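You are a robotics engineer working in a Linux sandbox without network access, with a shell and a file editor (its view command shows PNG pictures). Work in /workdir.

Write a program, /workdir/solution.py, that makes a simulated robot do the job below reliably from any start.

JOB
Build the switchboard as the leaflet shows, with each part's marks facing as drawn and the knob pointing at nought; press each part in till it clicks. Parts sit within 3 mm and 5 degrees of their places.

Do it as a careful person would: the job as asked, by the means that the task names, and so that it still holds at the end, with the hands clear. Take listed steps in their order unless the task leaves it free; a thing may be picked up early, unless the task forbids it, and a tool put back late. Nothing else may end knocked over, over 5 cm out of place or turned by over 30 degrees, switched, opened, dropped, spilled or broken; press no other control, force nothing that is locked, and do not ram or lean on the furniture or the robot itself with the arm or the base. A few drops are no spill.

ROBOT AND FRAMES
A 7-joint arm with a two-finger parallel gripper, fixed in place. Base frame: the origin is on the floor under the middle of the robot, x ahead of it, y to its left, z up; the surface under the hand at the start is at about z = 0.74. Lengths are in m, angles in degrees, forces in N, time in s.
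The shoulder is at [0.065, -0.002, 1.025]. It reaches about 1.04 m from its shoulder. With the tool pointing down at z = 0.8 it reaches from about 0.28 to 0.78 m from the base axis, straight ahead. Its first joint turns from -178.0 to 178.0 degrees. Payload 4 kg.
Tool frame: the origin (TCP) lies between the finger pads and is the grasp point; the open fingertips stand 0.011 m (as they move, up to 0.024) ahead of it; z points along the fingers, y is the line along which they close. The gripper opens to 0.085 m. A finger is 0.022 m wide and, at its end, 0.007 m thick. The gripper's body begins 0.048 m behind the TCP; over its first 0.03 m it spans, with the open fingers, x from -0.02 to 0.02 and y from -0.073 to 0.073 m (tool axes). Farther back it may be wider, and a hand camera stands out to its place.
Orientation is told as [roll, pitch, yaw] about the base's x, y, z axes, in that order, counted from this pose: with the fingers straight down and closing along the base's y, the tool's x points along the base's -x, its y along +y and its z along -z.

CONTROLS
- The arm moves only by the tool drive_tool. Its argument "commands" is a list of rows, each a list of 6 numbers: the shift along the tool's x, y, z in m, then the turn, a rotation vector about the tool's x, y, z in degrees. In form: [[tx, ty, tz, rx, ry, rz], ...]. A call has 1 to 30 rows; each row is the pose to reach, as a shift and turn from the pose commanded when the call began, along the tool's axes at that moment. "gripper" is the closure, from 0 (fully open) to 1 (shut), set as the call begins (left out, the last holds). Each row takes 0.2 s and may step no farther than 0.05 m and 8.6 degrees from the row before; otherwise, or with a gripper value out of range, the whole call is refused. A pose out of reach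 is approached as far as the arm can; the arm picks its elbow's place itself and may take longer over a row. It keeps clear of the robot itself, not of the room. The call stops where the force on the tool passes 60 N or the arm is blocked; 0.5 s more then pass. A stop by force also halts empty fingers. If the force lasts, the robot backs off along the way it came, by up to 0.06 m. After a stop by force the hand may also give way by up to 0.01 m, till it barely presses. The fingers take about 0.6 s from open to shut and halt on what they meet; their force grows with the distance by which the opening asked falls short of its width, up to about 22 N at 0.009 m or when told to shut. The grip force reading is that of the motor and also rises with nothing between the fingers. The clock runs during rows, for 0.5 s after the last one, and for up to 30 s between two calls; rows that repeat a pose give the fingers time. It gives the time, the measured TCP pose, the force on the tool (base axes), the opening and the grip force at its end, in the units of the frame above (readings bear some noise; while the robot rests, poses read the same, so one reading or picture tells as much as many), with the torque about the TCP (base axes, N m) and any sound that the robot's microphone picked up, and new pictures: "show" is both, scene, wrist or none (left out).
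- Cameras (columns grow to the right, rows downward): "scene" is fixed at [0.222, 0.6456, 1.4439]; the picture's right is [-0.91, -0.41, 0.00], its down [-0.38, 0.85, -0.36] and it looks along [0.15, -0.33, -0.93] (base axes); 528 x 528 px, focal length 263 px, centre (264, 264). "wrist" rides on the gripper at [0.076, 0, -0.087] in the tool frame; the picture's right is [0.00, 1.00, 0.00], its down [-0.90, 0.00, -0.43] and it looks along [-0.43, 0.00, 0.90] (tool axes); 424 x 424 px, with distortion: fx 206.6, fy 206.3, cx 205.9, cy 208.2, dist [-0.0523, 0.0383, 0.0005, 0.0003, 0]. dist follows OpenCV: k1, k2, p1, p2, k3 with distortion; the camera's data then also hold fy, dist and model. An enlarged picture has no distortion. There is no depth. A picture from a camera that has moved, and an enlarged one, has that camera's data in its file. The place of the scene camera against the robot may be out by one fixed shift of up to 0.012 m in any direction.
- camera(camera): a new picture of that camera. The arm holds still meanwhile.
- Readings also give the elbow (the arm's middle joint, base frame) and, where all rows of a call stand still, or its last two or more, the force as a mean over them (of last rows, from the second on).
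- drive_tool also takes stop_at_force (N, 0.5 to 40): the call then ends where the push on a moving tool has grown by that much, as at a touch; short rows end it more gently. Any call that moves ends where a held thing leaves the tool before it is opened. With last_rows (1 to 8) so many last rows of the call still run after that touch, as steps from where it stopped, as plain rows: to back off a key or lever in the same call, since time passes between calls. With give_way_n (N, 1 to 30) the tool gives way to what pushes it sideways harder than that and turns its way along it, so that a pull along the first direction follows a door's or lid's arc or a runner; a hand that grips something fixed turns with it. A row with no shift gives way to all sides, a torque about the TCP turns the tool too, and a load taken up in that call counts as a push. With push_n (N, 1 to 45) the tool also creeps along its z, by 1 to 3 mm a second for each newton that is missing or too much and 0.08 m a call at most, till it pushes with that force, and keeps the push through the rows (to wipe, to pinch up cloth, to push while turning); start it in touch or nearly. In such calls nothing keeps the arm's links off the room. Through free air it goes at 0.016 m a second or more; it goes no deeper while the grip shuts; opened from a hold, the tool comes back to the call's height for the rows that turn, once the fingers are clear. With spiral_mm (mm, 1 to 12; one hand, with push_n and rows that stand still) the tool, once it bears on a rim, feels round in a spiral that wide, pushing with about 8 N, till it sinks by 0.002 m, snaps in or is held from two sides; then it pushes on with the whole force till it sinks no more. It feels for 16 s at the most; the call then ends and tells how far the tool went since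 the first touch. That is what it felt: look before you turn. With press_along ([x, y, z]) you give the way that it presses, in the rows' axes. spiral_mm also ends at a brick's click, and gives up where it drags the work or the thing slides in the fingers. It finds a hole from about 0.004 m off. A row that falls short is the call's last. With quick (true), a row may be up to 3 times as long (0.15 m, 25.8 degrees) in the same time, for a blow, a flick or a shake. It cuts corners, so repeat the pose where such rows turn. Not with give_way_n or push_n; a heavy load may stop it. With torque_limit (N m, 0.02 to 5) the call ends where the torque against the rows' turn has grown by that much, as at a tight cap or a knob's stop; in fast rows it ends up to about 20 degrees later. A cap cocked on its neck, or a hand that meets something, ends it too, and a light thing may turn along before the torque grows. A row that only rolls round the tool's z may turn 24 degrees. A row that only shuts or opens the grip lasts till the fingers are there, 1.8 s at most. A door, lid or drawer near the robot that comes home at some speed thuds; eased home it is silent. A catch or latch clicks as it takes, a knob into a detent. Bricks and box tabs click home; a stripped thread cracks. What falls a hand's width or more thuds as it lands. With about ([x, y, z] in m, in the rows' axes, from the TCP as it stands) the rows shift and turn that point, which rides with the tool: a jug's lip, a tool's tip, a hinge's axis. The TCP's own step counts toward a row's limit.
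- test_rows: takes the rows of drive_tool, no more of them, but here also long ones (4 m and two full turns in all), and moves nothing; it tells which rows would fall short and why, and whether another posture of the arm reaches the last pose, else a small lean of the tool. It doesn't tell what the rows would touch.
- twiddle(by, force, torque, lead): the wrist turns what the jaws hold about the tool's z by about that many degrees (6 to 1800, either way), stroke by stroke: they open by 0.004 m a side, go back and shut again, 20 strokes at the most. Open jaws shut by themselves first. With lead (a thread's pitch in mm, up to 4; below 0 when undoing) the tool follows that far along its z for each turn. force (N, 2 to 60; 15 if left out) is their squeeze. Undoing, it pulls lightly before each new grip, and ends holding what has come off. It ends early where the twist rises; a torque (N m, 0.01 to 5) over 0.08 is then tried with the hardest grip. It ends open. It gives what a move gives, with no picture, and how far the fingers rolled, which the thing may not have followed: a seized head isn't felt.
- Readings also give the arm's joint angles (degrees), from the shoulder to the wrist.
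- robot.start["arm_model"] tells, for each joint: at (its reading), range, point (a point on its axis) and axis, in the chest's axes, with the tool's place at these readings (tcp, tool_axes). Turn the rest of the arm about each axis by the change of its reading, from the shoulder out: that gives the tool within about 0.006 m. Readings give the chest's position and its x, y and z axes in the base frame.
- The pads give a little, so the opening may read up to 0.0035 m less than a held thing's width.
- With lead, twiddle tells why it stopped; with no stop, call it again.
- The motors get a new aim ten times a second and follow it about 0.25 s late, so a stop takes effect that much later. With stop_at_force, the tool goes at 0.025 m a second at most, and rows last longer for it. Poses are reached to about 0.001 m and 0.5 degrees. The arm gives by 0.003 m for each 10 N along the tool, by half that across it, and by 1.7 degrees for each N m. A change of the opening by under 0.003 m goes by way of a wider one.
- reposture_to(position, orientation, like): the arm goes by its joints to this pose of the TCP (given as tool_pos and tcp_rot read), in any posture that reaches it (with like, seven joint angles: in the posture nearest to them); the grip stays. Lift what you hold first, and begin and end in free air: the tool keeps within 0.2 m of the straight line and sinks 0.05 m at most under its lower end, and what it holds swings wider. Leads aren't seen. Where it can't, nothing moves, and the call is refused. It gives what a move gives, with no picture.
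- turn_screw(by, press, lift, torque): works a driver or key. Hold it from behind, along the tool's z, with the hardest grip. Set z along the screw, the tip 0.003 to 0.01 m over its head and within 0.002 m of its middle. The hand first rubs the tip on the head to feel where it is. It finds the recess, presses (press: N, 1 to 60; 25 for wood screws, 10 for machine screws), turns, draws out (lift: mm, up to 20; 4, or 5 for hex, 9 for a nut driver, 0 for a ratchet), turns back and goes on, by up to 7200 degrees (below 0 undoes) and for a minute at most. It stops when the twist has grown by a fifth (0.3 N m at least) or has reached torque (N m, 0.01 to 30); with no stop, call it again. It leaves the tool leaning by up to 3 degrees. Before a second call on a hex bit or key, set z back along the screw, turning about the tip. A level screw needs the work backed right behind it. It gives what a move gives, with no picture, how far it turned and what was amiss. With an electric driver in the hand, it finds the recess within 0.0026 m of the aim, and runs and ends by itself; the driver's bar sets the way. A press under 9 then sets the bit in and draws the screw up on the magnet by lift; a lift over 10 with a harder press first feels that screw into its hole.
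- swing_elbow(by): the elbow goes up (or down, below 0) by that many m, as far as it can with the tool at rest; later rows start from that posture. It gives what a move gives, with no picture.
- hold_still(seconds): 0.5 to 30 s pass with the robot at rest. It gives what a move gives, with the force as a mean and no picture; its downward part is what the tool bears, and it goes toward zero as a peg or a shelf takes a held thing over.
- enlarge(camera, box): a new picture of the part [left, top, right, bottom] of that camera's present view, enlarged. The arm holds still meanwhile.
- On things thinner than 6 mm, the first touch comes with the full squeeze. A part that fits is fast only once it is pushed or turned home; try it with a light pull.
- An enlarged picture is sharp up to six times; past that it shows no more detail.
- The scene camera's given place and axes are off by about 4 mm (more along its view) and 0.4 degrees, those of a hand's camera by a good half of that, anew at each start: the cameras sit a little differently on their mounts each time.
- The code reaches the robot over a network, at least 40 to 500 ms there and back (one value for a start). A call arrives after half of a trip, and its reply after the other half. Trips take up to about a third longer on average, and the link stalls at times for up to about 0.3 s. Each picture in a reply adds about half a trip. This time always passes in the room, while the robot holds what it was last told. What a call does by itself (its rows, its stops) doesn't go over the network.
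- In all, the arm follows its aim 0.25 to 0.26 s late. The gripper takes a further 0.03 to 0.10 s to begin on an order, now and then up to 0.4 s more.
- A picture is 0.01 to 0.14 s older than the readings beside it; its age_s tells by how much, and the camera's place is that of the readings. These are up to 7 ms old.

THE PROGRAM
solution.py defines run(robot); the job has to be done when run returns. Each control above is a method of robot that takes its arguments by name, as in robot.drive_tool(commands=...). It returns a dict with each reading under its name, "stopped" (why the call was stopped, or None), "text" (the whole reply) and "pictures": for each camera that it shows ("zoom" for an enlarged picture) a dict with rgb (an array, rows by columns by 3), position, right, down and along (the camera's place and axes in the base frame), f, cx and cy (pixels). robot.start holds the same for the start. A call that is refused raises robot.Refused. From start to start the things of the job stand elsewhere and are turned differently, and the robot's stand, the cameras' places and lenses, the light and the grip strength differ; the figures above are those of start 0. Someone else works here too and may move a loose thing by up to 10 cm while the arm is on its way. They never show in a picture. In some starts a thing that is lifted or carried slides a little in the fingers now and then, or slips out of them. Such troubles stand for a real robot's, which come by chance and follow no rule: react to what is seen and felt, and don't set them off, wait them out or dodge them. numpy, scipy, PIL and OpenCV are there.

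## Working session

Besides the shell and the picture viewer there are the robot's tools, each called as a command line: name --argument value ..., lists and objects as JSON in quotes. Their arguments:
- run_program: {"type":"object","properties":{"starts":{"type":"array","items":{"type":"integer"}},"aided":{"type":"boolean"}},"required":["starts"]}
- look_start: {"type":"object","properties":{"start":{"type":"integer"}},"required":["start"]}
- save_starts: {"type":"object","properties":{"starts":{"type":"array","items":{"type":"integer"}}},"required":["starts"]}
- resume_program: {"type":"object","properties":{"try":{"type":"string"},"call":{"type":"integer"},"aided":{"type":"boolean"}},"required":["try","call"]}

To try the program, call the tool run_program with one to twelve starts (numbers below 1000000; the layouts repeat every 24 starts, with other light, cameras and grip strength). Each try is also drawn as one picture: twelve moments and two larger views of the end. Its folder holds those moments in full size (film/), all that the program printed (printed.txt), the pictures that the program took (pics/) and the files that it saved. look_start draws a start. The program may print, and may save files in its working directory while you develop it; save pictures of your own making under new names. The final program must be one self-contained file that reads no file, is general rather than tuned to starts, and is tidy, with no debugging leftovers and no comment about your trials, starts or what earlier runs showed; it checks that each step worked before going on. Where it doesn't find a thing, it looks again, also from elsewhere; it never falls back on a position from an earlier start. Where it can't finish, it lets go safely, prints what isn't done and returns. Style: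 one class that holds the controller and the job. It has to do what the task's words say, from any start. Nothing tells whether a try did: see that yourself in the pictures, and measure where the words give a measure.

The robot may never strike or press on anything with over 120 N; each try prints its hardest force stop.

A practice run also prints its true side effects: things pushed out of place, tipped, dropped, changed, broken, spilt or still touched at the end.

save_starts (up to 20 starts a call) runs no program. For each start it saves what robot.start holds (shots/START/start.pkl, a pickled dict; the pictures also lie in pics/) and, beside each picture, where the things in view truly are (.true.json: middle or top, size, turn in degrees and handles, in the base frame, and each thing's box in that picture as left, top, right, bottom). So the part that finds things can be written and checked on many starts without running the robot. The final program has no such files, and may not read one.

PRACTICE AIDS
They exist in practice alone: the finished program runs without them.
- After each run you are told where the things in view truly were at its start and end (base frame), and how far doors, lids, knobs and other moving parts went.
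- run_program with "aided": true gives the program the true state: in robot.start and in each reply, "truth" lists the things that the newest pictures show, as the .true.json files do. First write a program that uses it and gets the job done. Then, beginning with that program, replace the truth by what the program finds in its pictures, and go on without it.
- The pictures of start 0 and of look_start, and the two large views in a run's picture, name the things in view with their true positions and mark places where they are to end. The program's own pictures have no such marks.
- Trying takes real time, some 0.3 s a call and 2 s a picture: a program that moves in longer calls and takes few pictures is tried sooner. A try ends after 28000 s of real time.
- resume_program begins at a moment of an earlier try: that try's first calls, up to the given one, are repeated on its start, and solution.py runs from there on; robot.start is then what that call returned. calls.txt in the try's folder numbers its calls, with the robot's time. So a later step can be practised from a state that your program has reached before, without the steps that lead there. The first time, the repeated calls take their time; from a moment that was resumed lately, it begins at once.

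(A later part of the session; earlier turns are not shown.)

```bash
cd /workdir && cat src/2_arm.py src/3_cam.py src/4_fit.py
```

```text
    # ------------------------------------------------------------------ arm

    def read(self, reply):
        self.reply = reply
        self.tool = shift(*reply["tool_pos"])
        self.tool[:3, :3] = Rotation.from_euler("xyz", reply["tcp_rot"], degrees=True).as_matrix()
        self.tool = self.tool @ TOOL_DOWN
        self.width = reply["grip_width"]
        self.force = np.array(reply["contact_force"])
        self.sounds += [sound for sound in ("snap", "pop", "thud") if sound in str(reply.get("heard"))]
        return reply

    def load_arm_model(self, start):
        model = start["arm_model"]
        chest = shift(*start["chest position"])
        chest[:3, :3] = np.transpose(start["chest axes"])
        axes = np.array(model["axis"]) @ chest[:3, :3].T
        tool = shift(*model["tcp"])
        tool[:3, :3] = Rotation.from_matrix(np.transpose(model["tool_axes"])).as_matrix()
        self.arm = SimpleNamespace(
            at=np.radians(model["at"]), points=apply(chest, model["point"]), tool=chest @ tool,
            axes=axes / np.linalg.norm(axes, axis=1, keepdims=True))
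        self.hub = self.arm.points[0, :2]

    def forward(self, joints):
        """The tool's pose and the Jacobian at these joint angles (radians)."""
        pose, points, axes = np.eye(4), [], []
        for point, axis, angle in zip(self.arm.points, self.arm.axes, joints - self.arm.at):
            points.append(apply(pose, point))
            axes.append(pose[:3, :3] @ axis)
            link = turn(*np.degrees(axis * angle))
            link[:3, 3] = point - link[:3, :3] @ point
            pose = pose @ link
        pose = pose @ self.arm.tool
        return pose, np.vstack([np.cross(axes, pose[:3, 3] - points).T, np.transpose(axes)])

    def posture(self, pose):
        """Elbow-up joint angles (degrees) that reach the pose with room to spare, or None."""
        bearing, _, _, twist, _, _ = self.polar(pose)
        joints = np.radians([bearing, 50, 0, 70, 0, 60, twist])
        weight = np.array([1, 1, 1, 0.3, 0.3, 0.3])
        for _ in range(25):
            now, jacobian = self.forward(joints)
            error = weight * np.r_[pose[:3, 3] - now[:3, 3],
                                   cv2.Rodrigues(pose[:3, :3] @ now[:3, :3].T)[0].ravel()]
            if np.linalg.norm(error) < 0.5 * MM:
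                joints = np.degrees(joints)
                fits = ELBOW[0] < joints[3] < ELBOW[1] and np.all(abs(joints) < JOINT_ROOM)
                return joints if fits else None
            jacobian = weight[:, None] * jacobian
            jacobian[:, 2] *= 0.2
            step = jacobian.T @ np.linalg.solve(jacobian @ jacobian.T + 1e-4 * np.eye(6), error)
            step[2] *= 0.2
            joints = joints + step * min(1.0, 0.4 / abs(step).max())
            joints[3] = max(joints[3], 0.1)
        return None

    def polar(self, pose):
        """A tool pose as bearing, radius, height, twist and lean (sideways, inward).

        At a twist of 0 the hand camera is on the far side and the last joint in mid range.
        """
        x, y = pose[:2, 3] - self.hub
        bearing = np.degrees(np.arctan2(y, x))
        local = turn(z=-bearing) @ pose
        axis = np.cross([0, 0, -1], local[:3, 2])
        lean = np.degrees(axis / np.sinc(np.arccos(np.clip(-local[2, 2], -1, 1)) / np.pi))
        twist = yaw_of(turn(*-lean) @ local)
        return np.array([bearing, np.hypot(x, y), pose[2, 3], twist, lean[0], lean[1]])

    def from_polar(self, bearing, radius, height, twist, sideways, inward):
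        return (shift(*self.hub) @ turn(z=bearing) @ shift(radius, 0, height)
                @ turn(sideways, inward) @ turn(z=twist + 180) @ TOOL_DOWN)

    def drive(self, poses, **options):
        """Runs through tool poses; ends early, with the reply, where a call is stopped."""
        for first in range(0, len(poses), 30):
            chunk = poses[first:first + 30]
            rows = [as_row(inverse(self.aim) @ pose).tolist() for pose in chunk]
            reply = self.read(self.robot.drive_tool(commands=rows, **options))
            self.aim = chunk[-1]
            miss = as_row(inverse(self.aim) @ self.tool)
            if reply["stopped"] or np.linalg.norm(miss[:3]) > 8 * MM or np.linalg.norm(miss[3:]) > 2:
                if not options: log("  MISS", reply["stopped"], " ".join("%.3f" % v for v in miss), " | ".join(l for l in reply["text"].split("\n") if ":" not in l[:16])[:300], reply["joint angles"])
                self.aim = self.tool
                break
        return reply

    @staticmethod
    def leg(start, goal, step=0.04):
        """Poses along the straight line between two tool poses."""
        row = as_row(inverse(start) @ goal)
        count = int(max(np.linalg.norm(row[:3]) / step, np.linalg.norm(row[3:]) / 7.5)) + 1
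        return [start @ from_row(row * (i + 1) / count) for i in range(count)]

    def move(self, goal, step=0.04, **options):
        return self.drive(self.leg(self.aim, goal, step), **options)

    def swing(self, start, goal, hold):
        """Tool poses that carry a part round the robot, tipping it no more than its goal asks, or None."""
        first, last = (self.polar(shift(*pose[:3, 3]) @ TOOL_DOWN)[:3] for pose in (start, goal))
        change = goal @ inverse(start)
        spin = (self.polar(goal @ hold) - self.polar(start @ hold))[[0, 3]].sum()
        spin += wrap(np.degrees(2 * np.arctan2(*Rotation.from_matrix(change[:3, :3]).as_quat()[2:])) - spin)
        tip = as_row(turn(z=-spin) @ change)[3:]

        def at(share, inward):
            bearing, radius, height = first + (last - first) * share
            pose = turn(z=spin * share) @ turn(*tip * share) @ start
            pose[:3, 3] = apply(shift(*self.hub) @ turn(z=bearing), [radius - inward, 0, height])
            return pose @ hold

        return self.pace(at)

    def arc(self, goal):
        """Tool poses that lead the empty hand round the robot to a pose, or None."""
        first = self.polar(self.aim)
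        change = self.polar(goal) - first
        return self.pace(lambda share, inward: self.from_polar(*first + change * share - inward * np.eye(6)[1]))

    def pace(self, at):
        """Spaces poses along a path, easing in and out; the path bows inward till it is in reach."""
        for bow in (0, 0.04, 0.08, 0.13, 0.18):
            def bowed(share):
                return at(share, bow * np.sin(np.pi * share))

            if all(self.posture(bowed(share)) is not None for share in np.arange(1, 9) / 8):
                for count in range(2, 200, 2):
                    shares = np.arange(count + 1) / count
                    poses = [bowed(share - 0.7 * np.sin(2 * np.pi * share) / (2 * np.pi)) for share in shares]
                    steps = np.array([as_row(inverse(a) @ b) for a, b in zip(poses, poses[1:])])
                    if np.linalg.norm(steps.reshape(-1, 2, 3) / [[0.045], [8.2]], axis=2).max() < 1:
                        return poses[1:]
        return None

    def reposture(self, pose, like=None):
        """Goes by the joints to a pose; this also pins down what the arm is aiming at."""
        like = self.posture(pose) if like is None else like
        if like is None:
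            raise Stuck("a pose is out of reach")
        angles = Rotation.from_matrix((pose @ TOOL_DOWN)[:3, :3]).as_euler("xyz", degrees=True)
        try:
            self.read(self.robot.reposture_to(position=pose[:3, 3].tolist(), orientation=angles.tolist(),
                                              like=[float(angle) for angle in like]))
            self.aim = self.tool if self.reply["stopped"] else pose
            if self.reply["stopped"]: log("  STOP", self.reply["stopped"])
        except self.robot.Refused as refusal:
            log("  REFUSED", refusal)
            self.move(pose, 0.02)

    def settle(self, pose):
        """Goes exactly to a pose close by, keeping the posture."""
        self.reposture(pose, self.reply["joint angles"])

    def rise(self, height=TRAVEL):
        """Lifts the fingertips straight up to a height over the table."""
        lift = self.table + height - apply(self.aim, [0, 0, TIP[1][0]])[2]
        if lift > 0.01:
            self.move(shift(z=lift) @ self.aim, 0.025)

    def travel(self, pose):
        self.rise()
        path = self.arc(pose)
        if path is not None:
            self.drive(path)
        self.reposture(pose)

    def open_to(self, width):
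        self.drive([self.aim], gripper=float(np.interp(width, *CLOSURE)))
    # ------------------------------------------------------------------ camera

    @staticmethod
    def camera_pose(picture):
        pose = shift(*picture["position"])
        axes = np.transpose([picture["right"], picture["down"], picture["along"]])
        pose[:3, :3] = Rotation.from_matrix(axes).as_matrix()
        return pose

    def look(self, point, radius):
        """An enlarged picture of the hand camera that shows this much round a point."""
        lens = self.robot.start["pictures"]["wrist"]
        size = lens["rgb"].shape[0]
        x, y, depth = apply(inverse(self.tool @ self.mount), point)
        half = int(np.clip(lens["f"] * radius / depth, size / 12 + 1, size / 2))
        left, top = (int(np.clip(centre + lens["f"] * offset / depth - half, 0, size - 2 * half))
                     for centre, offset in ((lens["cx"], x), (lens["cy"], y)))
        box = [left, top, left + 2 * half, top + 2 * half]
        return self.as_view(self.robot.enlarge(camera="wrist", box=box)["pictures"]["zoom"])

    def as_view(self, picture):
        """A picture with its camera, white-balanced and labelled by colour; 0 marks the gripper."""
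        told = self.camera_pose(picture)
        view = SimpleNamespace(told=told, pose=told @ self.mount_error, f=picture["f"],
                               centre=np.array([picture["cx"], picture["cy"]]) - 0.5)
        rgb = np.asarray(picture["rgb"], np.float32)
        hidden = np.zeros(rgb.shape[:2], np.uint8)
        for piece in gripper(self.width):
            piece.half += 0.7 * MM
            outline = self.project(view, apply(self.tool, corners([piece])))
            cv2.fillConvexPoly(hidden, cv2.convexHull(outline.round().astype(np.int32)), 1)
        if self.table_colour is None:
            self.table_colour = np.median(rgb[hidden == 0], axis=0)
        view.rgb = (rgb * (100 * TABLE_TINT / self.table_colour)).astype(np.float32)
        distance = (view.pose[2, 3] - self.table - 0.03) / max(-view.pose[2, 2], 0.3)
        view.labels = self.label(view.rgb, hidden == 0, int(0.007 * view.f / distance) * 2 + 1)
        return view

    @staticmethod
    def label(rgb, seen, spot):
        """Labels the pixels by colour; prints up to so many pixels wide count as spots."""
        smooth = cv2.GaussianBlur(rgb, (0, 0), 0.6)
        hue, saturation, value = cv2.split(cv2.cvtColor(smooth, cv2.COLOR_RGB2HSV))
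        wood = (hue > 12) & (hue < 44) & (saturation > 0.14) & (saturation < 0.42)
        shade = (hue > 12) & (hue < 60) & (saturation > 0.25) & (saturation < 0.68) & (value < 40)
        bare = wood & seen & (hue < 37) & (value < 170)
        shrunk = cv2.resize(np.dstack([value * bare, bare]).astype(np.float32), (53, 53),
                            interpolation=cv2.INTER_AREA)
        total, share = cv2.split(cv2.resize(cv2.GaussianBlur(shrunk, (0, 0), 6), value.shape[::-1]))
        light = value / ((total + 11) / (share + 0.1))
        beige = (hue >= 44) & (hue < 80) & (saturation > 0.13) & (saturation < 0.42) & (value > 40)
        vivid = (saturation > 0.3) & (value > 14)
        labels = np.select(
            [~seen, (wood & (light < 1.4)) | shade, beige, vivid & ((hue < 12) | (hue > 330)),
             vivid & (hue < 31), vivid & (hue < 70), vivid & (hue < 170), vivid & (hue < 260),
             light > 1.2],
            [0, TABLE, BEIGE, RED, ORANGE, YELLOW, GREEN, BLUE, WHITE], DARK)
        grey = smooth.mean(axis=2)
        face = cv2.morphologyEx(grey, cv2.MORPH_CLOSE, np.ones((spot, spot), np.uint8))
        printed = seen & (labels != BLUE) & (grey < 0.72 * face) & (face / value.clip(1) * light > 1.1)
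        tinged = seen & (hue > 190) & (hue < 300) & (saturation > 0.08)
        dull = (labels == WHITE) & (light < 1.6)
        return (np.where(printed, labels & ~WHITE | SPOT, labels) | TINGE * tinged | GREY * dull).astype(np.uint16)

    @staticmethod
    def project(view, points, camera=None):
        local = apply(inverse(view.pose if camera is None else camera), points)
        return view.centre + view.f * local[..., :2] / np.maximum(local[..., 2:], 1e-3)

    def viewpoint(self, point, distance, sideways=0.0, outward=0.0):
        """A tool pose from which the camera looks down on a point, clear of the fingers."""
        x, y = point[:2] - self.hub
        sight = np.array([-np.sin(SIGHT), 0, np.cos(SIGHT)])
        for lean in np.arange(outward, 60, 4):
            pose = self.from_polar(np.degrees(np.arctan2(y, x)), 0, 0, 0, sideways, -lean)
            pose[:3, 3] = point - pose[:3, :3] @ (distance * sight + self.mount[:3, 3])
            if self.posture(pose) is not None:
                return pose
        return None

    # ------------------------------------------------------------------ recognising parts

    def likeness(self, view, name, centres, yaws, base=np.eye(4)):
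        """How well the colours fit a part at each centre and yaw (in the base given), 0 to 1."""
        camera = inverse(view.pose) @ base
        middles = apply(camera, centres).astype(np.float32)[:, None, None]
        turns = np.array([camera[:3, :3] @ turn(z=yaw)[:3, :3] for yaw in yaws], np.float32)
        labels = np.pad(view.labels, 1)
        product = np.ones((len(centres), len(yaws)), np.float32)
        for colours, points, need in KINDS[name].patches:
            local = middles + np.einsum("yij,pj->ypi", turns, points)
            column, row = (np.clip(local[..., axis] / local[..., 2] * view.f + view.centre[axis] + 1.5,
                                   0, len(labels) - 1).astype(np.int32) for axis in (0, 1))
            shown = labels[row, column]
            seen = np.count_nonzero(shown, axis=2)
            share = np.count_nonzero(shown & colours, axis=2) / np.maximum(seen, 0.6 * len(points))
            product *= 0.8 * np.minimum(share / need, 1) + 0.2 * share
        return product

    def match(self, view, name, centres, pitch, base=np.eye(4), least=0.5):
        """Where such parts show near these centres, which are a pitch apart: (score, pose) each."""
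        part = KINDS[name]
        yaw_step = np.degrees(1.3 * pitch / (np.hypot(*part.size[:2]) / 2))
        yaws = np.arange(0, part.symmetry, yaw_step)
        found = []
        if len(centres) == 0:
            return found
        scores = np.vstack([self.likeness(view, name, centres[i:i + 400], yaws, base)
                            for i in range(0, len(centres), 400)])
        while scores.max() > 0.3 * least and len(found) < 12:
            at, turned = np.unravel_index(scores.argmax(), scores.shape)
            scores[np.linalg.norm(centres - centres[at], axis=1) < 0.7 * min(part.size[:2])] = 0
            near = self.lattice(centres[at], 1.4 * pitch, pitch / 3)
            near_yaws = yaws[turned] + yaw_step * np.linspace(-1.5, 1.5, 10)
            fine = self.likeness(view, name, near, near_yaws, base)
            places, turns = np.nonzero(fine > 0.97 * fine.max())
            pose = base @ shift(*near[places].mean(axis=0)) @ turn(z=near_yaws[turns].mean())
            found.append((float(fine.max()), pose))
        return sorted((hit for hit in found if hit[0] > least), key=lambda hit: -hit[0])

    @staticmethod
    def lattice(centre, radius, pitch):
        steps = pitch * np.arange(-int(radius / pitch), int(radius / pitch) + 1)
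        x, y = np.meshgrid(steps, steps)
        return centre + np.c_[x.ravel(), y.ravel(), np.zeros(x.size)]

    def labels_at(self, view, points, padded=None):
        column, row = np.moveaxis(np.clip(self.project(view, points) + 1.5, 0, len(view.labels) + 1), -1, 0)
        return (np.pad(view.labels, 1) if padded is None else padded)[row.astype(int), column.astype(int)]

    def detect(self, view, name, centre, radius, least=0.5):
        """All parts of a kind that stand within a radius of a point, at its height."""
        size = KINDS[name].size
        large = size[0] > 0.1
        pitch = (5 if large else 2) * MM
        centres = self.lattice(centre, radius, pitch)
        top = centres + [0, 0, min(size[2], 35 * MM) - 2 * MM]
        if large:
            keep = (self.labels_at(view, top) & (WHITE | BEIGE if name == "box" else WHITE | DARK)) > 0
        else:
            keep = self.labels_at(view, top) > TABLE
            centres, top = centres[keep], top[keep]
            ring = self.labels_at(view, top[:, None] + disc(np.hypot(*size[:2]) / 2 / MM + 6, -8))
            keep = np.count_nonzero(ring & TABLE, axis=1) >= 6
        return self.match(view, name, centres[keep], pitch, least=least)

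    # ------------------------------------------------------------------ measuring by edges

    def trace(self, view, outline, pose, reach):
        """Seeks an outline's edge within reach (mm) of where the pose puts it.

        Gives the points that are in sight, the pixel found for each, the edge's normal there
        (scaled to turn pixels into mm) and whether an edge was found.
        """
        sight = apply(inverse(pose), view.pose[:3, 3]) - outline.points
        facing = np.sum(sight * outline.outward, axis=1) / sight[:, 2]
        wall = facing * min(outline.depth, 1.0)
        plain = (wall < 0.3 * MM) | ((wall > 1.5 * MM) & np.isfinite(outline.depth))
        points = (outline.points - np.outer(wall > 0.3 * MM, [0, 0, min(outline.depth, 1.0)]))[plain]
        pixels = self.project(view, apply(pose, points))
        along, outward = (self.project(view, apply(pose, points + MM * way[plain])) - pixels
                          for way in (outline.along, outline.outward))
        along /= np.linalg.norm(along, axis=1, keepdims=True)
        normal = along[:, ::-1] * [1, -1]
        normal *= np.sign(np.sum(normal * outward, axis=1, keepdims=True))
        scale = view.f * MM / apply(inverse(view.pose) @ pose, points)[:, 2]
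        span = reach * scale.mean() + 2 if len(points) else 2
        steps = np.arange(-int(2 * span), int(2 * span) + 1) / 2
        lines = pixels[:, None] + normal[:, None] * steps[:, None]
        column, row = np.moveaxis(np.clip(lines + 1.5, 0, len(view.labels) + 1).astype(int), -1, 0)
        shown = np.pad(view.labels, 1)[row, column] > 0
        image = cv2.GaussianBlur(view.rgb @ outline.channel.astype(np.float32), (0, 0), 0.8)
        profile = sum(map_coordinates(image, (lines + side * along[:, None]).T[::-1], order=1, mode="nearest").T
                      for side in (-1.5, 0, 1.5)) / 3
        fall = np.pad(profile[:, :-4] - profile[:, 4:], ((0, 0), (2, 2))) * shown
        peak = np.clip((fall * (1 - 0.5 * (steps / span) ** 2)).argmax(axis=1), 2, len(steps) - 3)
        before, at, after = (fall[np.arange(len(peak)), peak + side] for side in (-2, 0, 2))
        offset = steps[peak] + np.clip(0.5 * (before - after) / np.minimum(before - 2 * at + after, -1e-6), -1, 1)
        found = (at > 3) & (before > 0) & (after > 0) & (at >= np.maximum(before, after))
        keep = shown[:, len(steps) // 2 - 3:len(steps) // 2 + 4].all(axis=1)
        return (points[keep], (pixels + normal * offset[:, None])[keep],
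                (normal / scale[:, None])[keep], found[keep])

    def fit(self, views, name, pose, slack, reaches=(2.5, 1.2, 0.6), mount_slack=(0,) * 6):
        """Fits a part's edges to pictures; gives its pose and the share of the edges that agree.

        The slack tells how far the pose may be out, as a row in the part's own axes; with a mount
        slack the error of the camera's mount is fitted too.
        """
        slack = np.r_[slack, mount_slack]
        free = np.nonzero(slack)[0]
        middle = shift(z=0.8 * KINDS[name].size[2])
        mount_error = self.mount_error

        def unpack(guess):
            row = np.zeros(12)
            row[free] = guess * slack[free]
            return pose @ middle @ from_row(row[:6]) @ inverse(middle), mount_error @ from_row(row[6:])

        def misses(guess):
            placed, error = unpack(guess)
            return np.concatenate([
                np.sum((self.project(view, apply(placed, points), view.told @ error) - pixels) * normal, 1)[found]
                for view, (points, pixels, normal, found) in traces])

        guess = np.zeros(len(free))
        for reach in reaches:
            placed, error = unpack(guess)
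            for view in views:
                view.pose = view.told @ error
            traces = [(view, [np.concatenate(part) for part in zip(*(
                self.trace(view, outline, placed, reach) for outline in KINDS[name].edges))]) for view in views]
            guess = least_squares(lambda guess: np.r_[misses(guess), 0.15 * guess], guess, loss="soft_l1"
                                  if reach > 2 else "cauchy", f_scale=0.25 * reach, max_nfev=25).x
        placed, self.mount_error = unpack(guess)
        sought = sum(len(points) for _, (points, *_) in traces)
        pixel = np.median(np.concatenate([np.linalg.norm(normal, axis=1) for _, (_, _, normal, _) in traces]))
        return placed, np.count_nonzero(abs(misses(guess)) < 0.35 + 0.4 * pixel) / max(sought, 20)
```

```bash
cd /workdir && cat src/5_find.py src/5b_fallen.py
```

```text
    # ------------------------------------------------------------------ finding things

    def view_from_above(self, point, distance, radius):
        pose = self.viewpoint(point, distance)
        if pose is None:
            return None
        self.travel(pose)
        return self.look(point, radius)

    def views_round(self, point, distance, radius, leans):
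        """Pictures of a point with the camera leaning sideways and outward by these angles."""
        views = []
        for pose in (self.viewpoint(point, distance, *lean) for lean in leans):
            if pose is not None:
                self.travel(pose)
                views.append(self.look(point, radius))
        return views

    def find_box(self):
        for bearing in (15, -35, 65, -85, 115):
            point = apply(shift(*self.hub, self.table) @ turn(z=bearing), [0.56, 0, 0])
            view = self.view_from_above(point, 0.5, 0.45)
            for _, pose in self.detect(view, "box", point, 0.5, 0.25)[:2]:
                if self.measure_box(pose):
                    return
        raise Stuck("the box was not found")

    def measure_box(self, pose):
        """Fits the box's place and the error of the camera's mount to views from several sides."""
        middle = apply(pose, [0, 0, 0.03])
        views = [self.view_from_above(middle, 0.3, 0.16)]
        hits = self.detect(views[0], "box", pose[:3, 3], 0.06, 0.25) if views[0] else []
        if not hits:
            return False
        pose, share = self.fit(views, "box", hits[0][1], (0.01, 0.01, 0.01, 0, 0, 3), (10, 6, 4, 2))
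        middle = apply(pose, [0, 0, 0.03])
        if share < 0.4:
            return False
        above = self.polar(shift(*middle) @ TOOL_DOWN)[:2]
        views += self.views_round(middle, 0.28, 0.16, ((28, 4), (-28, 4), (0, 30)))
        for tool in (self.from_polar(*above, self.table + 0.14, twist, 0, 0) for twist in (-90, 90)):
            if self.posture(tool) is not None:
                self.travel(tool)
                views.append(self.look(middle, 0.16))
        pose, share = self.fit(views, "box", shift(z=self.table - pose[2, 3]) @ pose, (0.01, 0.01, 0.002, 0, 0, 3),
                               (8, 4, 2.5, 1, 0.6), (3 * MM, 3 * MM, 3 * MM, 0.4, 0.4, 0.4))
        seats = [self.labels_at(views[0], apply(pose, spread(rect(26, 9, 7, x), 40)[0])) for x in (-50, 50)]
        green, blue = ([np.count_nonzero(seat & colour) for seat in seats] for colour in (GREEN, BLUE))
        if share < 0.6 or min(max(green), max(blue)) < 8:
            self.mount_error = np.eye(4)
            return False
        self.board = pose if green[0] + blue[1] > green[1] + blue[0] else pose @ turn(z=180)
        self.table = pose[2, 3]
        return True

    def survey(self):
        for x, y in SURVEY:
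            point = apply(self.board, [x, y, 0])
            view = self.view_from_above(point, 0.4, 0.22)
            if view is not None:
                self.notice(view, point, 0.22)

    def in_sight(self, view, name, pose):
        size = KINDS[name].size / MM
        outline = spread(rect(size[0] / 2 + 2, size[1] / 2 + 2, min(size[2], 35)), 24)[0]
        return np.mean(self.labels_at(view, apply(pose, outline)) > 0) > (0.6 if size[0] > 100 else 0.95)

    @staticmethod
    def gap_to(name, pose, points):
        """How far points lie outside a part's footprint."""
        local = apply(inverse(pose), points)[..., :2]
        if name == "knob":
            return np.linalg.norm(local, axis=-1) - KINDS[name].size[0] / 2
        beyond = abs(local) - KINDS[name].size[:2] / 2
        return np.linalg.norm(beyond.clip(0), axis=-1) + beyond.max(axis=-1).clip(None, 0)

    def overlap(self, one, other):
        return min(self.gap_to(a.name, a.pose, b.pose[:3, 3]) for a, b in ((one, other), (other, one))) < 3 * MM

    @staticmethod
    def is_near(pose, other, distance, angle):
        return np.linalg.norm(pose[:3, 3] - other[:3, 3]) < distance and abs(yaw_of(inverse(pose) @ other)) < angle

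    def forget(self, part):
        self.loose = [other for other in self.loose if other is not part]

    def sightings(self, view, names, centre, radius):
        """The parts of these kinds that a picture shows round a point, the surest first."""
        seen = []
        for name in names:
            for score, pose in self.detect(view, name, centre, radius):
                if self.in_sight(view, name, pose):
                    pose, share = self.fit([view], name, pose, (3 * MM, 3 * MM, 0, 0, 0, 5), (4, 2.5, 1.2, 0.6))
                    share = min(share / KINDS[name].crisp, 1.0)
                    seen.append(SimpleNamespace(name=name, pose=pose, score=float(score * share), confirmed=False))
        kept = []
        for part in sorted(seen, key=lambda part: -part.score):
            if part.score > 0.42 and not any(self.overlap(part, other) for other in kept):
                kept.append(part)
        return kept

    def notice(self, view, centre, radius):
        """Brings the list of loose parts up to date with what a picture shows round a point."""
        for old in self.loose:
            if np.mean(self.labels_at(view, apply(old.pose, KINDS[old.name].patches[0][1])) == TABLE) > 0.5:
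                self.forget(old)
        for part in self.sightings(view, self.unfitted(), centre, radius):
            if self.gap_to("box", self.board, part.pose[:3, 3]) > 0:
                self.enter(part)

    def unfitted(self):
        return sorted({name for name, _, _ in STEPS[len(self.fitted):]})

    def enter(self, part):
        """Puts a sighting on the list of loose parts, unless a surer one is known in its place."""
        rivals = [old for old in self.loose if self.overlap(old, part)]
        if all(part.score > old.score * (0.75 if old.name == part.name else 0.95) for old in rivals):
            for old in rivals:
                if old.name == part.name:
                    old.pose = min(self.alike(part.name, part.pose), key=lambda pose: abs(yaw_of(inverse(pose) @ old.pose)))
                    old.score, part = part.score, old
                self.forget(old)
            self.loose.append(part)

    def look_round(self, name, point):
        """Looks from above at the table round a point, and on the board if that is near."""
        point = np.r_[point[:2], self.table]
        radius = 0.11 + KINDS[name].size[0] / 2
        self.rise()
        self.open_to(0.085)
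        view = self.view_from_above(point, 1.2 * radius + 0.15, radius + 0.03)
        if view is None:
            return
        log("  round", keep=(view, name, shift(*point)))
        self.notice(view, point, radius)
        if name == "frame":
            for part in self.sightings(view, [name], point + [0, 0, KINDS["box"].size[2]], radius):
                self.enter(part)

    # ------------------------------------------------------------------ finding fallen parts

    def known_things(self):
        return [SimpleNamespace(name="box", pose=self.board), *self.fitted, *self.loose]

    def lacking(self, name):
        """Whether fewer loose parts of a kind are known than the steps still call for."""
        return sum(part.name == name for part in self.loose) < sum(step[0] == name for step in STEPS[len(self.fitted):])

    def compare(self, view):
        """Sets a picture against the known things.

        Gives for each pixel their depth, its label, that label again where they leave it unexplained,
        and the direction (doubled, as a complex number) of an edge that is none of theirs.
        """
        row, column = np.indices(view.labels.shape)
        rays = np.dstack([(column - view.centre[0]) / view.f, (row - view.centre[1]) / view.f, np.ones(row.shape)])
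        rays = rays @ view.pose[:3, :3].T
        depth = (self.table - view.pose[2, 3]) / rays[..., 2].clip(None, -0.01)
        expected, owner = np.full(row.shape, TABLE), np.zeros(row.shape, np.uint8)
        for number, thing in enumerate(self.known_things()):
            eye, ways = apply(inverse(thing.pose), view.pose[:3, 3]), rays @ thing.pose[:3, :3] + 1e-9
            for piece in KINDS[thing.name].blocks:
                cuts = [(piece.middle + side * piece.half - eye) / ways for side in (-1, 1)]
                entry = np.minimum(*cuts)
                near = entry.max(axis=2)
                hit = (near < np.maximum(*cuts).min(axis=2)) & (near < depth)
                on_top = entry[hit, 2] == near[hit]
                depth[hit], owner[hit] = near[hit], 2 * number + 1 + on_top
                expected[hit] = np.where(on_top, piece.colours | TABLE * piece.rounded, ANY | SPOT)
        stray = cv2.morphologyEx(((view.labels & expected == 0) & (view.labels > 0)).astype(np.uint8),
                                 cv2.MORPH_OPEN, np.ones((4, 4), np.uint8))
        image = cv2.GaussianBlur(np.log(view.rgb + 15), (0, 0), 1.0)
        slope = ((np.gradient(image, axis=1) + 1j * np.gradient(image, axis=0)) ** 2).mean(axis=2)
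        slope *= (cv2.morphologyEx(owner, cv2.MORPH_GRADIENT, np.ones((5, 5), np.uint8)) == 0) / (abs(slope) + 0.025 ** 2)
        return [np.pad(layer, 1) for layer in (depth * (view.labels > 0), view.labels, view.labels * stray, slope)]

    def evidence(self, views, layers, body, turns, places):
        """How much of what is unexplained a body accounts for at each of these poses; about 1 for all."""
        face, rim = ~body.on_edge, body.on_edge
        upward = (turns[:, 2] @ body.normals[face].T) > 0.5
        shaded = DARK | np.where(body.colours[face] & WHITE, TABLE | BEIGE, 0)
        total = np.zeros(len(places))
        for view, (depth, labels, stray, slope) in zip(views, layers):
            camera = inverse(view.pose)
            axes, origins = camera[:3, :3] @ turns, apply(camera, places)
            x, y, z = np.moveaxis(axes @ body.points.T + origins[..., None], 1, 0)
            column, row = (np.clip(offset / z * view.f + centre + 1.5, 0, len(labels) - 1).astype(int)
                           for offset, centre in ((x, view.centre[0]), (y, view.centre[1])))
            sight = -np.einsum("nij,ni->nj", axes, origins / np.linalg.norm(origins, axis=1, keepdims=True))
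            facing = (sight[:, None] * body.normals).max(axis=2)
            weight = body.extent * (z < depth[row, column] + 2 * MM)
            shown, unexplained = (layer[row[:, face], column[:, face]] for layer in (labels, stray))
            own = shown & body.colours[face] > 0
            value = np.where(own | ~upward & (shown & shaded > 0), (unexplained > 0) * (0.5 + 0.5 * own) + 0.1 * own, -1)
            total += np.sum(value * (weight * facing)[:, face], axis=1)
            dx, dy, dz = np.moveaxis(axes @ body.along[rim].T, 1, 0)
            way = dx - dz * x[:, rim] / z[:, rim] + 1j * (dy - dz * y[:, rim] / z[:, rim])
            agreement = -np.real(slope[row[:, rim], column[:, rim]] * np.conj(way) ** 2) / np.sum(body.along[rim] ** 2, 1)
            total += 2.5 * MM * np.sum(agreement * (weight * (facing > 0.05))[:, rim], axis=1)
        sunk = self.table - 2 * MM - places[:, 2] - (turns[:, 2] @ body.points.T).min(axis=1)
        return total / (len(views) * body.extent[face].sum() / 4) - sunk.clip(0) / 0.03

    def locate(self, name, views, layers, point):
        """The likeliest pose near a point, however it lies, of a part that is not among the known things.

        Random poses are scored, and the best are improved by ever smaller random steps.
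        """
        part, random = KINDS[name], self.random
        span, middle = np.linalg.norm(part.size), part.size * [0, 0, 0.5]
        reach = 0.04 + span / 2
        cloud = np.r_[point[:2], self.table] + random.uniform([-reach, -reach, 0], [reach, reach, 0.11], (200000, 3))
        votes = np.sum([self.labels_at(view, cloud, stray) & part.colours > 0
                        for view, (_, _, stray, _) in zip(views, layers)], axis=0)
        seeds = cloud[votes >= max(len(views) - 1, 2)]
        if len(seeds) == 0:
            return SimpleNamespace(name=name, pose=None, score=0.0)

        def judge():
            return self.evidence(views, layers, body, turns.as_matrix(), places - turns.apply(middle))

        body, count = skin(part.blocks, span / 9), 8000
        rests = Rotation.from_matrix([rest[:3, :3] for tipped, rest in RESTS if span < 0.1 or not tipped])
        turns = (Rotation.from_rotvec(random.normal(0, 0.6 if span < 0.1 else 0.3, (count, 3)) * random.random((count, 1)))
                 * Rotation.from_rotvec(np.outer(random.uniform(0, 2 * np.pi, count), [0, 0, 1]))
                 * rests[random.integers(len(rests), size=count)])
        places = random.choice(seeds, count) - turns.apply(random.choice(body.points, count) - middle)
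        scores = judge()
        for keep, stride, fineness in ((200, 0.1, 9), (80, 0.06, 9), (30, 0.035, 14), (8, 0.018, 18), (3, 0.008, 22)):
            body = skin(part.blocks, span / fineness)
            if keep < 10 and part.blocks[0].rounded:
                spins = Rotation.from_euler("zx", list(product(range(0, 360, 5), (0, 180))), degrees=True)
                turns, places = turns[scores.argmax()] * spins, places[[scores.argmax()] * len(spins)]
                scores = judge()
            best = np.argsort(-scores)[:keep]
            for _ in range(8):
                steps = random.normal(0, stride, (2, 10 * keep, 3)) * random.random((10 * keep, 1))
                steps[:, ::10] = 0
                turns = Rotation.from_rotvec(2.5 * steps[0]) * turns[best.repeat(10)]
                places = places[best.repeat(10)] + span * steps[1]
                scores = judge()
                best = scores.reshape(keep, 10).argmax(axis=1) + 10 * np.arange(keep)
            turns, places, scores = turns[best], places[best], scores[best]
        best = scores.argmax()
        pose = from_row(np.r_[places[best], turns[best].as_rotvec(degrees=True)]) @ shift(*-middle)
        if part.blocks[0].rounded:
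            pose = pose @ turn(z=-np.degrees(np.arctan2(*pose[2, :2])))
        return SimpleNamespace(name=name, pose=pose, score=scores[best])

    def examine(self, name, point):
        """Looks at a point from several sides; gives the lacking part that lies there, or None."""
        point = np.r_[point[:2], self.table + 0.025]
        distance, radius = (0.4, 0.25) if KINDS[name].size[0] > 0.1 else (0.28, 0.14)
        views = self.views_round(point, distance, radius, ((0, 0), (28, 4), (-28, 4), (0, 30)))
        layers = [self.compare(view) for view in views]
        found = [self.locate(other, views, layers, point) for other in self.unfitted()
                 if other == name or self.lacking(other)]
        part = max(found, key=lambda part: (part.score - 0.45) * np.prod(KINDS[part.name].size) ** (2 / 3))
        log("  EXAMINE", part.name, part.score, part.pose is not None and inverse(self.board) @ part.pose, case=(self, views, part, point))
        return part if part.score > 0.45 else None

    def strays(self, view, name, centre, radius):
        """Places on the table or the board where a picture shows a part's colours unexplained."""
        pitch = 4 * MM
        points = self.lattice(centre + [0, 0, 0.03], radius, pitch)
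        x, y, _ = apply(inverse(self.board), points).T
        inside = (abs(x) < BENCH[0]) & (y > BENCH[1]) & (y < np.where(abs(x) < LEAFLET[0], LEAFLET[1], BENCH[2]))
        shown = inside & (self.labels_at(view, points, self.compare(view)[2]) & KINDS[name].colours > 0)
        size = KINDS[name].size[:2]
        window = int(np.hypot(*size) / pitch) | 1
        area = pitch ** 2 * cv2.boxFilter(shown.reshape(round(len(shown) ** 0.5), -1).astype(np.float32), -1, (window, window),
                                          normalize=False, borderType=cv2.BORDER_CONSTANT).ravel()
        places = []
        while area.max() > 0.12 * size.prod() and len(places) < 2:
            near = np.linalg.norm(points - points[area.argmax()], axis=1) < window * pitch
            places.append(points[near & shown].mean(axis=0))
            area[near] = 0
        return places

    def seek(self, name, point):
        """Searches from a point outward for a part that is lacking; gives it if it has to be rescued."""
        spots = [apply(self.board, [*spot + self.random.uniform(-0.03, 0.03, 2), 0]) for spot in ((0, 0), *SURVEY)]
        for spot in (np.r_[point[:2], self.table], *sorted(spots, key=lambda spot: np.linalg.norm(spot - point))):
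            view = self.view_from_above(spot, 0.4, 0.22)
            if view is None:
                continue
            self.notice(view, spot, 0.22)
            if not self.lacking(name):
                return None
            for place in self.strays(view, name, spot, 0.22):
                part = self.examine(name, place)
                if part is not None:
                    return part
        return None
```

```bash
cd /workdir && cat src/6_plan.py src/7_job.py dev/log.py
```

```text
    # ------------------------------------------------------------------ choosing a grip

    @staticmethod
    def hold_of(way, tilt, flip, aside):
        """The tool's pose in a part's frame for a grip that leans about the closing line."""
        lean = turn(y=tilt)
        across, back = np.meshgrid(np.linspace(-11, 11, 12), np.linspace(0, 30, 31))
        pad = apply(lean, MM * np.c_[across.ravel(), np.zeros(back.size), back.ravel()])
        height = way.low - pad[:, 2].min()
        middle = pad[pad[:, 2] + height < way.top, 0].mean()
        return (way.place @ shift(aside - middle, 0, height) @ lean @ turn(z=flip) @ TOOL_DOWN
                @ shift(z=-np.interp(way.width, *TIP)))

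    def obstacles(self, part):
        """The things about a part: kind, pose and the height of the top."""
        things = [(other.name, other.pose, other.pose[2, 3] + KINDS[other.name].size[2])
                  for other in self.loose + self.fitted if other is not part]
        if self.gap_to("box", self.board, part.pose[:3, 3]) > 0:
            things.append(("box", self.board, self.table + KINDS["box"].size[2]))
        return things + [("lug", self.board @ shift(x), self.table + 8 * MM) for x in (-0.127, 0.127)]

    def clearance(self, tool, opening, part):
        """The least gap between the gripper, on its way down to a pose, and the things about."""
        steps = np.linspace(0, 1, 4)
        mix = np.array(np.meshgrid(steps, steps, steps)).reshape(3, -1).T
        points = apply(tool, np.vstack([block.min(axis=0) + mix * np.ptp(block, axis=0)
                                        for block in self.gripper_blocks(opening)]))
        return min(self.gap_to(name, pose, points[points[:, 2] < top + 2 * MM]).min(initial=1.0)
                   for name, pose, top in self.obstacles(part))

    def raised(self, pose, height):
        """A pose lifted or lowered to a height over the table."""
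        return shift(z=self.table + height - pose[2, 3]) @ pose

    def grasps(self, part, final, skew=0, aside=0):
        """The grasps that reach a part, best first; final ones also serve to press it in.

        With a skew the fingers come down askew of a slim part and turn it as they shut; they may
        also take it aside of its middle (mm).
        """
        found = []
        stance = part.pose @ turn(z=skew)
        for rank, way in enumerate(GRIPS[part.name]):
            if (final and way.tilt is None) or (skew and way.width > 22 * MM):
                continue
            span = (way.width + 22 * MM * np.sin(np.radians(abs(skew)))) / np.cos(np.radians(skew))
            for flip, side in ((0, 1), (0, -1), (180, 1), (180, -1)):
                for tilt in range(0 if side > 0 else 4, (way.tilt if final else 56) + 1, 4):
                    hold = self.hold_of(way, side * tilt, flip, aside * MM)
                    tool = stance @ hold
                    _, _, _, twist, _, inward = self.polar(tool)
                    if tilt > 30 and inward < 0 and abs(twist) > 100:
                        break
                    if self.posture(tool) is None or self.posture(self.raised(stance, TRAVEL - way.low) @ hold) is None:
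                        continue
                    for play in (7 * MM, 5 * MM, 3 * MM):
                        gap = self.clearance(tool, span + 2 * play, part)
                        if gap > 3 * MM:
                            break
                    cost = tilt / 8 + (abs(twist) / 140) ** 4 + 0.05 * rank + max(0, 8 - (gap + play) / MM)
                    if gap > 0.5 * MM:
                        found.append(SimpleNamespace(way=way, hold=hold, skew=turn(z=skew), cost=cost,
                                                     opening=span + 2 * play))
                    if gap > 3 * MM:
                        break
        return sorted(found, key=lambda grasp: grasp.cost)

    def can_carry(self, part, goal, grasp):
        return (self.posture(goal @ grasp.hold) is not None and self.swing(
            self.raised(part.pose @ grasp.skew, CARRIED), self.raised(goal, CARRIED), grasp.hold) is not None)

    def alike(self, name, pose):
        return [pose @ turn(z=yaw) for yaw in range(0, 360, KINDS[name].symmetry)]

    def plan_fitting(self, part, seat):
        """A grasp that takes a part straight to its seat, with that seat, or None."""
        for grasp in self.grasps(part, final=True):
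            twist = self.polar(part.pose @ grasp.hold)[3]
            goals = self.alike(part.name, seat)
            for goal in sorted(goals, key=lambda goal: abs(self.polar(goal @ grasp.hold)[3] - twist)):
                if self.can_carry(part, goal, grasp):
                    return grasp, goal
        return None

    def plan_staging(self, part, spot, seat):
        """A grasp that brings a part to a spot, turned so that it can be fitted from there."""
        bearings = [self.polar(shift(*point) @ TOOL_DOWN)[0] for point in (part.pose[:3, 3], spot)]
        for grasp in (grasp for way in AWKWARD for grasp in self.grasps(part, False, *way)):
            for extra in (0, 30, -30, 60, -60):
                goal = shift(*spot) @ turn(z=yaw_of(part.pose) + bearings[1] - bearings[0] + extra)
                if part.name == "frame" and abs(wrap(yaw_of(goal) - yaw_of(self.board), 180)) < 20:
                    continue
                staged = SimpleNamespace(name=part.name, pose=goal)
                if self.can_carry(part, goal, grasp) and self.plan_fitting(staged, seat):
                    return grasp, goal
        return None

    def free_spots(self, part):
        """Spots within easy reach with room for a part and the fingers, nearest first."""
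        room = np.hypot(*KINDS[part.name].size[:2]) / 2 + 0.03
        spots = apply(self.board, self.lattice(np.zeros(3), 0.48, 0.015))
        radius = np.linalg.norm(spots[:, :2] - self.hub, axis=1)
        spots = spots[(radius > 0.4) & (radius < 0.66) & (apply(inverse(self.board), spots)[:, 1] < 0.18)
                      & (apply(inverse(self.board), spots)[:, 1] > room - 0.38)]
        gaps = np.min([self.gap_to(other.name, other.pose, spots) for other in self.loose if other is not part]
                      + [self.gap_to("box", self.board, spots) - 0.03], axis=0)
        cost = np.linalg.norm(spots - part.pose[:3, 3], axis=1) + 20 * (room - gaps).clip(0)
        chosen = []
        for spot in spots[np.argsort(cost)][:400]:
            if all(np.linalg.norm(spot - other) > 0.05 for other in chosen):
                chosen.append(spot)
        return chosen[:6]

    def is_bare(self, part, goal):
        """Looks whether the table is bare where a part is to be set down."""
        radius = KINDS[part.name].size.max() / 2 + 0.04
        view = self.view_from_above(goal[:3, 3], max(0.25, 2 * radius), radius + 0.04)
        if view is None:
            return False
        points = self.lattice(goal[:3, 3], radius, radius / 12)
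        points = points[(self.gap_to(part.name, goal, points) < 0.02) & (self.gap_to(part.name, part.pose, points) > 0.02)]
        labels = self.labels_at(view, points)
        return np.count_nonzero(labels & ANY - TABLE) < 0.04 * np.count_nonzero(labels)

    # ------------------------------------------------------------------ handling parts

    def close_look(self, name, pose):
        size = KINDS[name].size
        return self.look(apply(pose, [0, 0, 0.7 * size[2]]), np.hypot(*size[:2]) / 2 + 0.015)

    def hover(self, part, grasp):
        """Goes over a part and looks whether it and its neighbours still stand as planned for."""
        planned = part.pose
        self.travel(self.raised(planned, TRAVEL - grasp.way.low) @ grasp.skew @ grasp.hold)
        self.open_to(grasp.opening)
        radius = 0.08 + KINDS[part.name].size[0] / 2
        self.notice(self.look(planned[:3, 3], radius), self.raised(planned, 0)[:3, 3], radius)
        return (any(other is part for other in self.loose) and self.is_near(part.pose, planned, 8 * MM, 10)
                and self.clearance(part.pose @ grasp.skew @ grasp.hold, grasp.opening, part) > 0)

    def take(self, part, grasp):
        """Grasps and lifts a part; gives the tool's pose in the part's frame, or None."""
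        if not self.hover(part, grasp):
            log("  hover failed")
            return None
        poise = shift(z=max(self.table + POISED - part.pose[2, 3] - grasp.way.low, 0.02))
        self.settle(poise @ part.pose @ grasp.skew @ grasp.hold)
        view = self.close_look(part.name, part.pose)
        pose, share = self.fit([view], part.name, part.pose, (3 * MM, 3 * MM, 0, 0, 0, 4), (4, 2, 1, 0.6))
        log("  pre", inverse(part.pose) @ pose, share, keep=(view, part.name, pose))
        self.forget(part)
        if share > (0.4 if self.is_near(pose, part.pose, 2 * MM, 3) else 0.7):
            part.pose = pose
            hold = self.pinch(pose @ grasp.skew, grasp)
            if hold is not None:
                self.move(self.raised(pose, CARRIED) @ grasp.skew @ hold, 0.02)
                return hold if self.holds(part.name, hold) else None
        self.look_round(part.name, part.pose[:3, 3])
        return None

    def pinch(self, pose, grasp):
        """Lowers the fingers round a part and shuts them; gives the hold, or None."""
        if self.move(shift(z=3 * MM) @ pose @ grasp.hold, 0.005, stop_at_force=5)["stopped"]:
            log("  blocked")
            return None
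        self.settle(pose @ grasp.hold)
        self.drive([self.aim], gripper=1.0)
        log("  grip", inverse(pose) @ self.tool @ inverse(grasp.hold), self.width - grasp.way.width)
        if abs(self.width - grasp.way.width) > 3 * MM:
            self.open_to(grasp.opening)
            return None
        return grasp.hold @ from_row(as_row(inverse(pose @ grasp.hold) @ self.tool) * [1, 0, 1, 0, 1, 0])

    def holds(self, name, hold):
        """Tells whether the part is still in the fingers; if not, looks where it has fallen."""
        if self.reply["stopped"]:
            self.read(self.robot.hold_still(seconds=0.6))
        if self.width > 6 * MM:
            return True
        log("  LOST", name, self.reply["clock"], inverse(self.board) @ self.tool @ inverse(hold), self.sounds)
        self.look_round(name, (self.tool @ inverse(hold))[:3, 3])
        return False

    def carry(self, name, goal, hold):
        """Carries the part in the hand over a goal; tells whether it is still in the hand."""
        above = self.raised(goal, CARRIED)
        path = self.swing(self.aim @ inverse(hold), above, hold)
        if path is not None:
            self.drive(path)
        if self.width > 6 * MM and not self.reply["stopped"] and not np.allclose(self.aim, above @ hold, atol=1e-4):
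            log("  SHORT")
            self.reposture(above @ hold)
        return self.holds(name, hold)

    def sits_well(self, name, hold):
        """Looks whether a part sits in the fingers as it was taken; it may have sunk a little."""
        pose = self.tool @ inverse(hold)
        view = self.close_look(name, pose)
        lean = 2 if KINDS[name].size[0] > 0.1 else 0
        now, share = max((self.fit([view], name, shift(z=-sunk * MM) @ pose, (0, MM, 3 * MM, lean, lean, 1),
                                   (4, 2, 1, 0.6)) for sunk in (0, 4)), key=lambda fit: fit[1])
        log("  hand", inverse(pose) @ now, share, keep=(view, name, pose))
        return share > 0.33

    def press_in(self, name, seat, hold, height, short):
        """Lowers the part in the hand into its seat; tells whether it clicked in."""
        def clicked():
            log("  touch", inverse(seat) @ self.tool @ inverse(hold), self.sounds)
            return self.sounds[-1:] == ["snap"] and left() < short + 8 * MM

        def left():
            return (inverse(seat) @ self.tool @ inverse(hold))[2, 3]

        self.settle(self.raised(seat, height) @ hold)
        self.sounds.clear()
        if self.width < 6 * MM or not self.sits_well(name, hold):
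            return False
        for force in (8, 8, 12, 16):
            self.move(shift(z=-6 * MM) @ seat @ hold, 0.004, stop_at_force=force)
            if self.width > 6 * MM and not clicked() and (not short or left() > short + 2.5 * MM):
                self.drive([self.aim] * 6, push_n=force + 4, spiral_mm=3)
                log("  SPIRAL")
            if clicked():
                return True
            if self.width < 6 * MM:
                return False
            if left() < short + 2.5 * MM:
                hold, short = self.grip_higher(seat, shift(z=short + (5 if short else 1.2) * MM) @ hold), 0
            else:
                self.move(self.raised(seat, height) @ hold, 0.01)
                self.settle(self.raised(seat, height) @ hold)
        return False

    def grip_higher(self, pose, hold):
        """Takes a new grip on a part that is all but home, in case the fingertips bear on something."""
        log("  HIGHER")
        self.open_to(self.width + 5 * MM)
        self.settle(pose @ hold)
        log("  round", keep=(self.close_look("rocker", pose), "rocker", pose))
        self.drive([self.aim], gripper=1.0)
        return hold

    def let_go(self):
        self.open_to(self.width + 7 * MM)
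        self.rise()

    def set_down(self, name, goal, hold):
        """Carries the part in the hand to a place and sets it down gently."""
        self.move(self.raised(self.aim @ inverse(hold), CARRIED) @ hold, 0.01)
        if self.carry(name, goal, hold):
            self.settle(shift(z=0.02) @ goal @ hold)
            self.move(shift(z=-6 * MM) @ goal @ hold, 0.003, stop_at_force=3)
            log("  down", inverse(goal) @ self.tool @ inverse(hold))
            self.let_go()
            self.look_round(name, goal[:3, 3])

    def bring_near(self, part, seat):
        """Moves a part that cannot be fitted from where it stands to a better spot."""
        spots = [apply(self.board, [0, 0, KINDS["box"].size[2]])] if part.name == "frame" else self.free_spots(part)
        for spot in spots:
            plan = self.plan_staging(part, spot, seat)
            if plan and (part.name == "frame" or self.is_bare(part, plan[1])):
                grasp, goal = plan
                log(" stage", self.polar(part.pose @ grasp.skew @ grasp.hold).round(2), part.name, yaw_of(grasp.skew), grasp.way.width)
                hold = self.take(part, grasp)
                if hold is not None:
                    self.set_down(part.name, goal, hold)
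                return
        raise Stuck(f"the {part.name} is out of reach")

    # ------------------------------------------------------------------ the job

    def choose(self, name):
        """The surest loose part of a kind; a doubtful one is looked at again, a missing one sought."""
        for _ in range(3):
            while any(part.name == name for part in self.loose):
                part = max((part for part in self.loose if part.name == name),
                           key=lambda part: min(part.score, 0.7) - 0.1 * self.polar(part.pose @ TOOL_DOWN)[1])
                if part.score > 0.65 or part.confirmed:
                    return part
                log(" DOUBT", name, part.score)
                self.forget(part)
                self.look_round(name, part.pose[:3, 3])
                for other in self.loose:
                    other.confirmed |= other.name == name and self.is_near(other.pose, part.pose, 8 * MM, 360)
            log(" SURVEY", name)
            self.survey()
        raise Stuck(f"the {name} was not found")

    def install(self, name, seat, height):
        for _ in range(10):
            part = self.choose(name)
            plan = self.plan_fitting(part, seat)
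            if plan is None:
                self.bring_near(part, seat)
                continue
            grasp, goal = plan
            log(name, self.reply["clock"], part.score, self.polar(part.pose @ grasp.hold).round(2))
            hold = self.take(part, grasp)
            if hold is None or not self.carry(name, goal, hold):
                continue
            if self.press_in(name, goal, hold, height, grasp.way.short):
                self.let_go()
                self.fitted.append(SimpleNamespace(name=name, pose=goal))
                return
            if self.holds(name, hold):
                log("  BACK")
                self.set_down(name, part.pose, hold)
        raise Stuck(f"the {name} could not be fitted")

    def build(self):
        self.find_box()
        log("box", self.board, self.mount_error)
        self.survey()
        log([(part.name[:6], round(part.score, 2)) for part in self.loose], state=self)
        for name, place, height in STEPS:
            self.install(name, self.board @ shift(*MM * np.array(place)), height * MM)
        log("DONE", keep=(self.view_from_above(self.board[:3, 3], 0.33, 0.13), "cover", self.board))


def run(robot):
    try:
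        Switchboard(robot).build()
    except Stuck as trouble:
        print(trouble)


_KEPT=[]
def log(*items, keep=None, state=None):
    import pickle
    if state: pickle.dump({k:getattr(state,k) for k in ('loose','board','table','mount_error','table_colour','mount')},open('state.pkl','wb'))
    out=[]
    for x in items:
        if isinstance(x,np.ndarray) and x.shape==(4,4): out.append('['+' '.join('%.1f'%v for v in as_row(x)*[1e3,1e3,1e3,1,1,1])+']')
        elif isinstance(x,float): out.append('%.3g'%x)
        else: out.append(str(x))
    with open('log.txt','a') as f: f.write(' '.join(out)+'\n')
    if keep:
        v=keep[0]; _KEPT.append(1)
        pickle.dump((items[0].strip(),dict(vars(v),rgb=v.rgb.astype('f2')),*keep[1:]),open('keep%03d.pkl'%len(_KEPT),'wb'))
```

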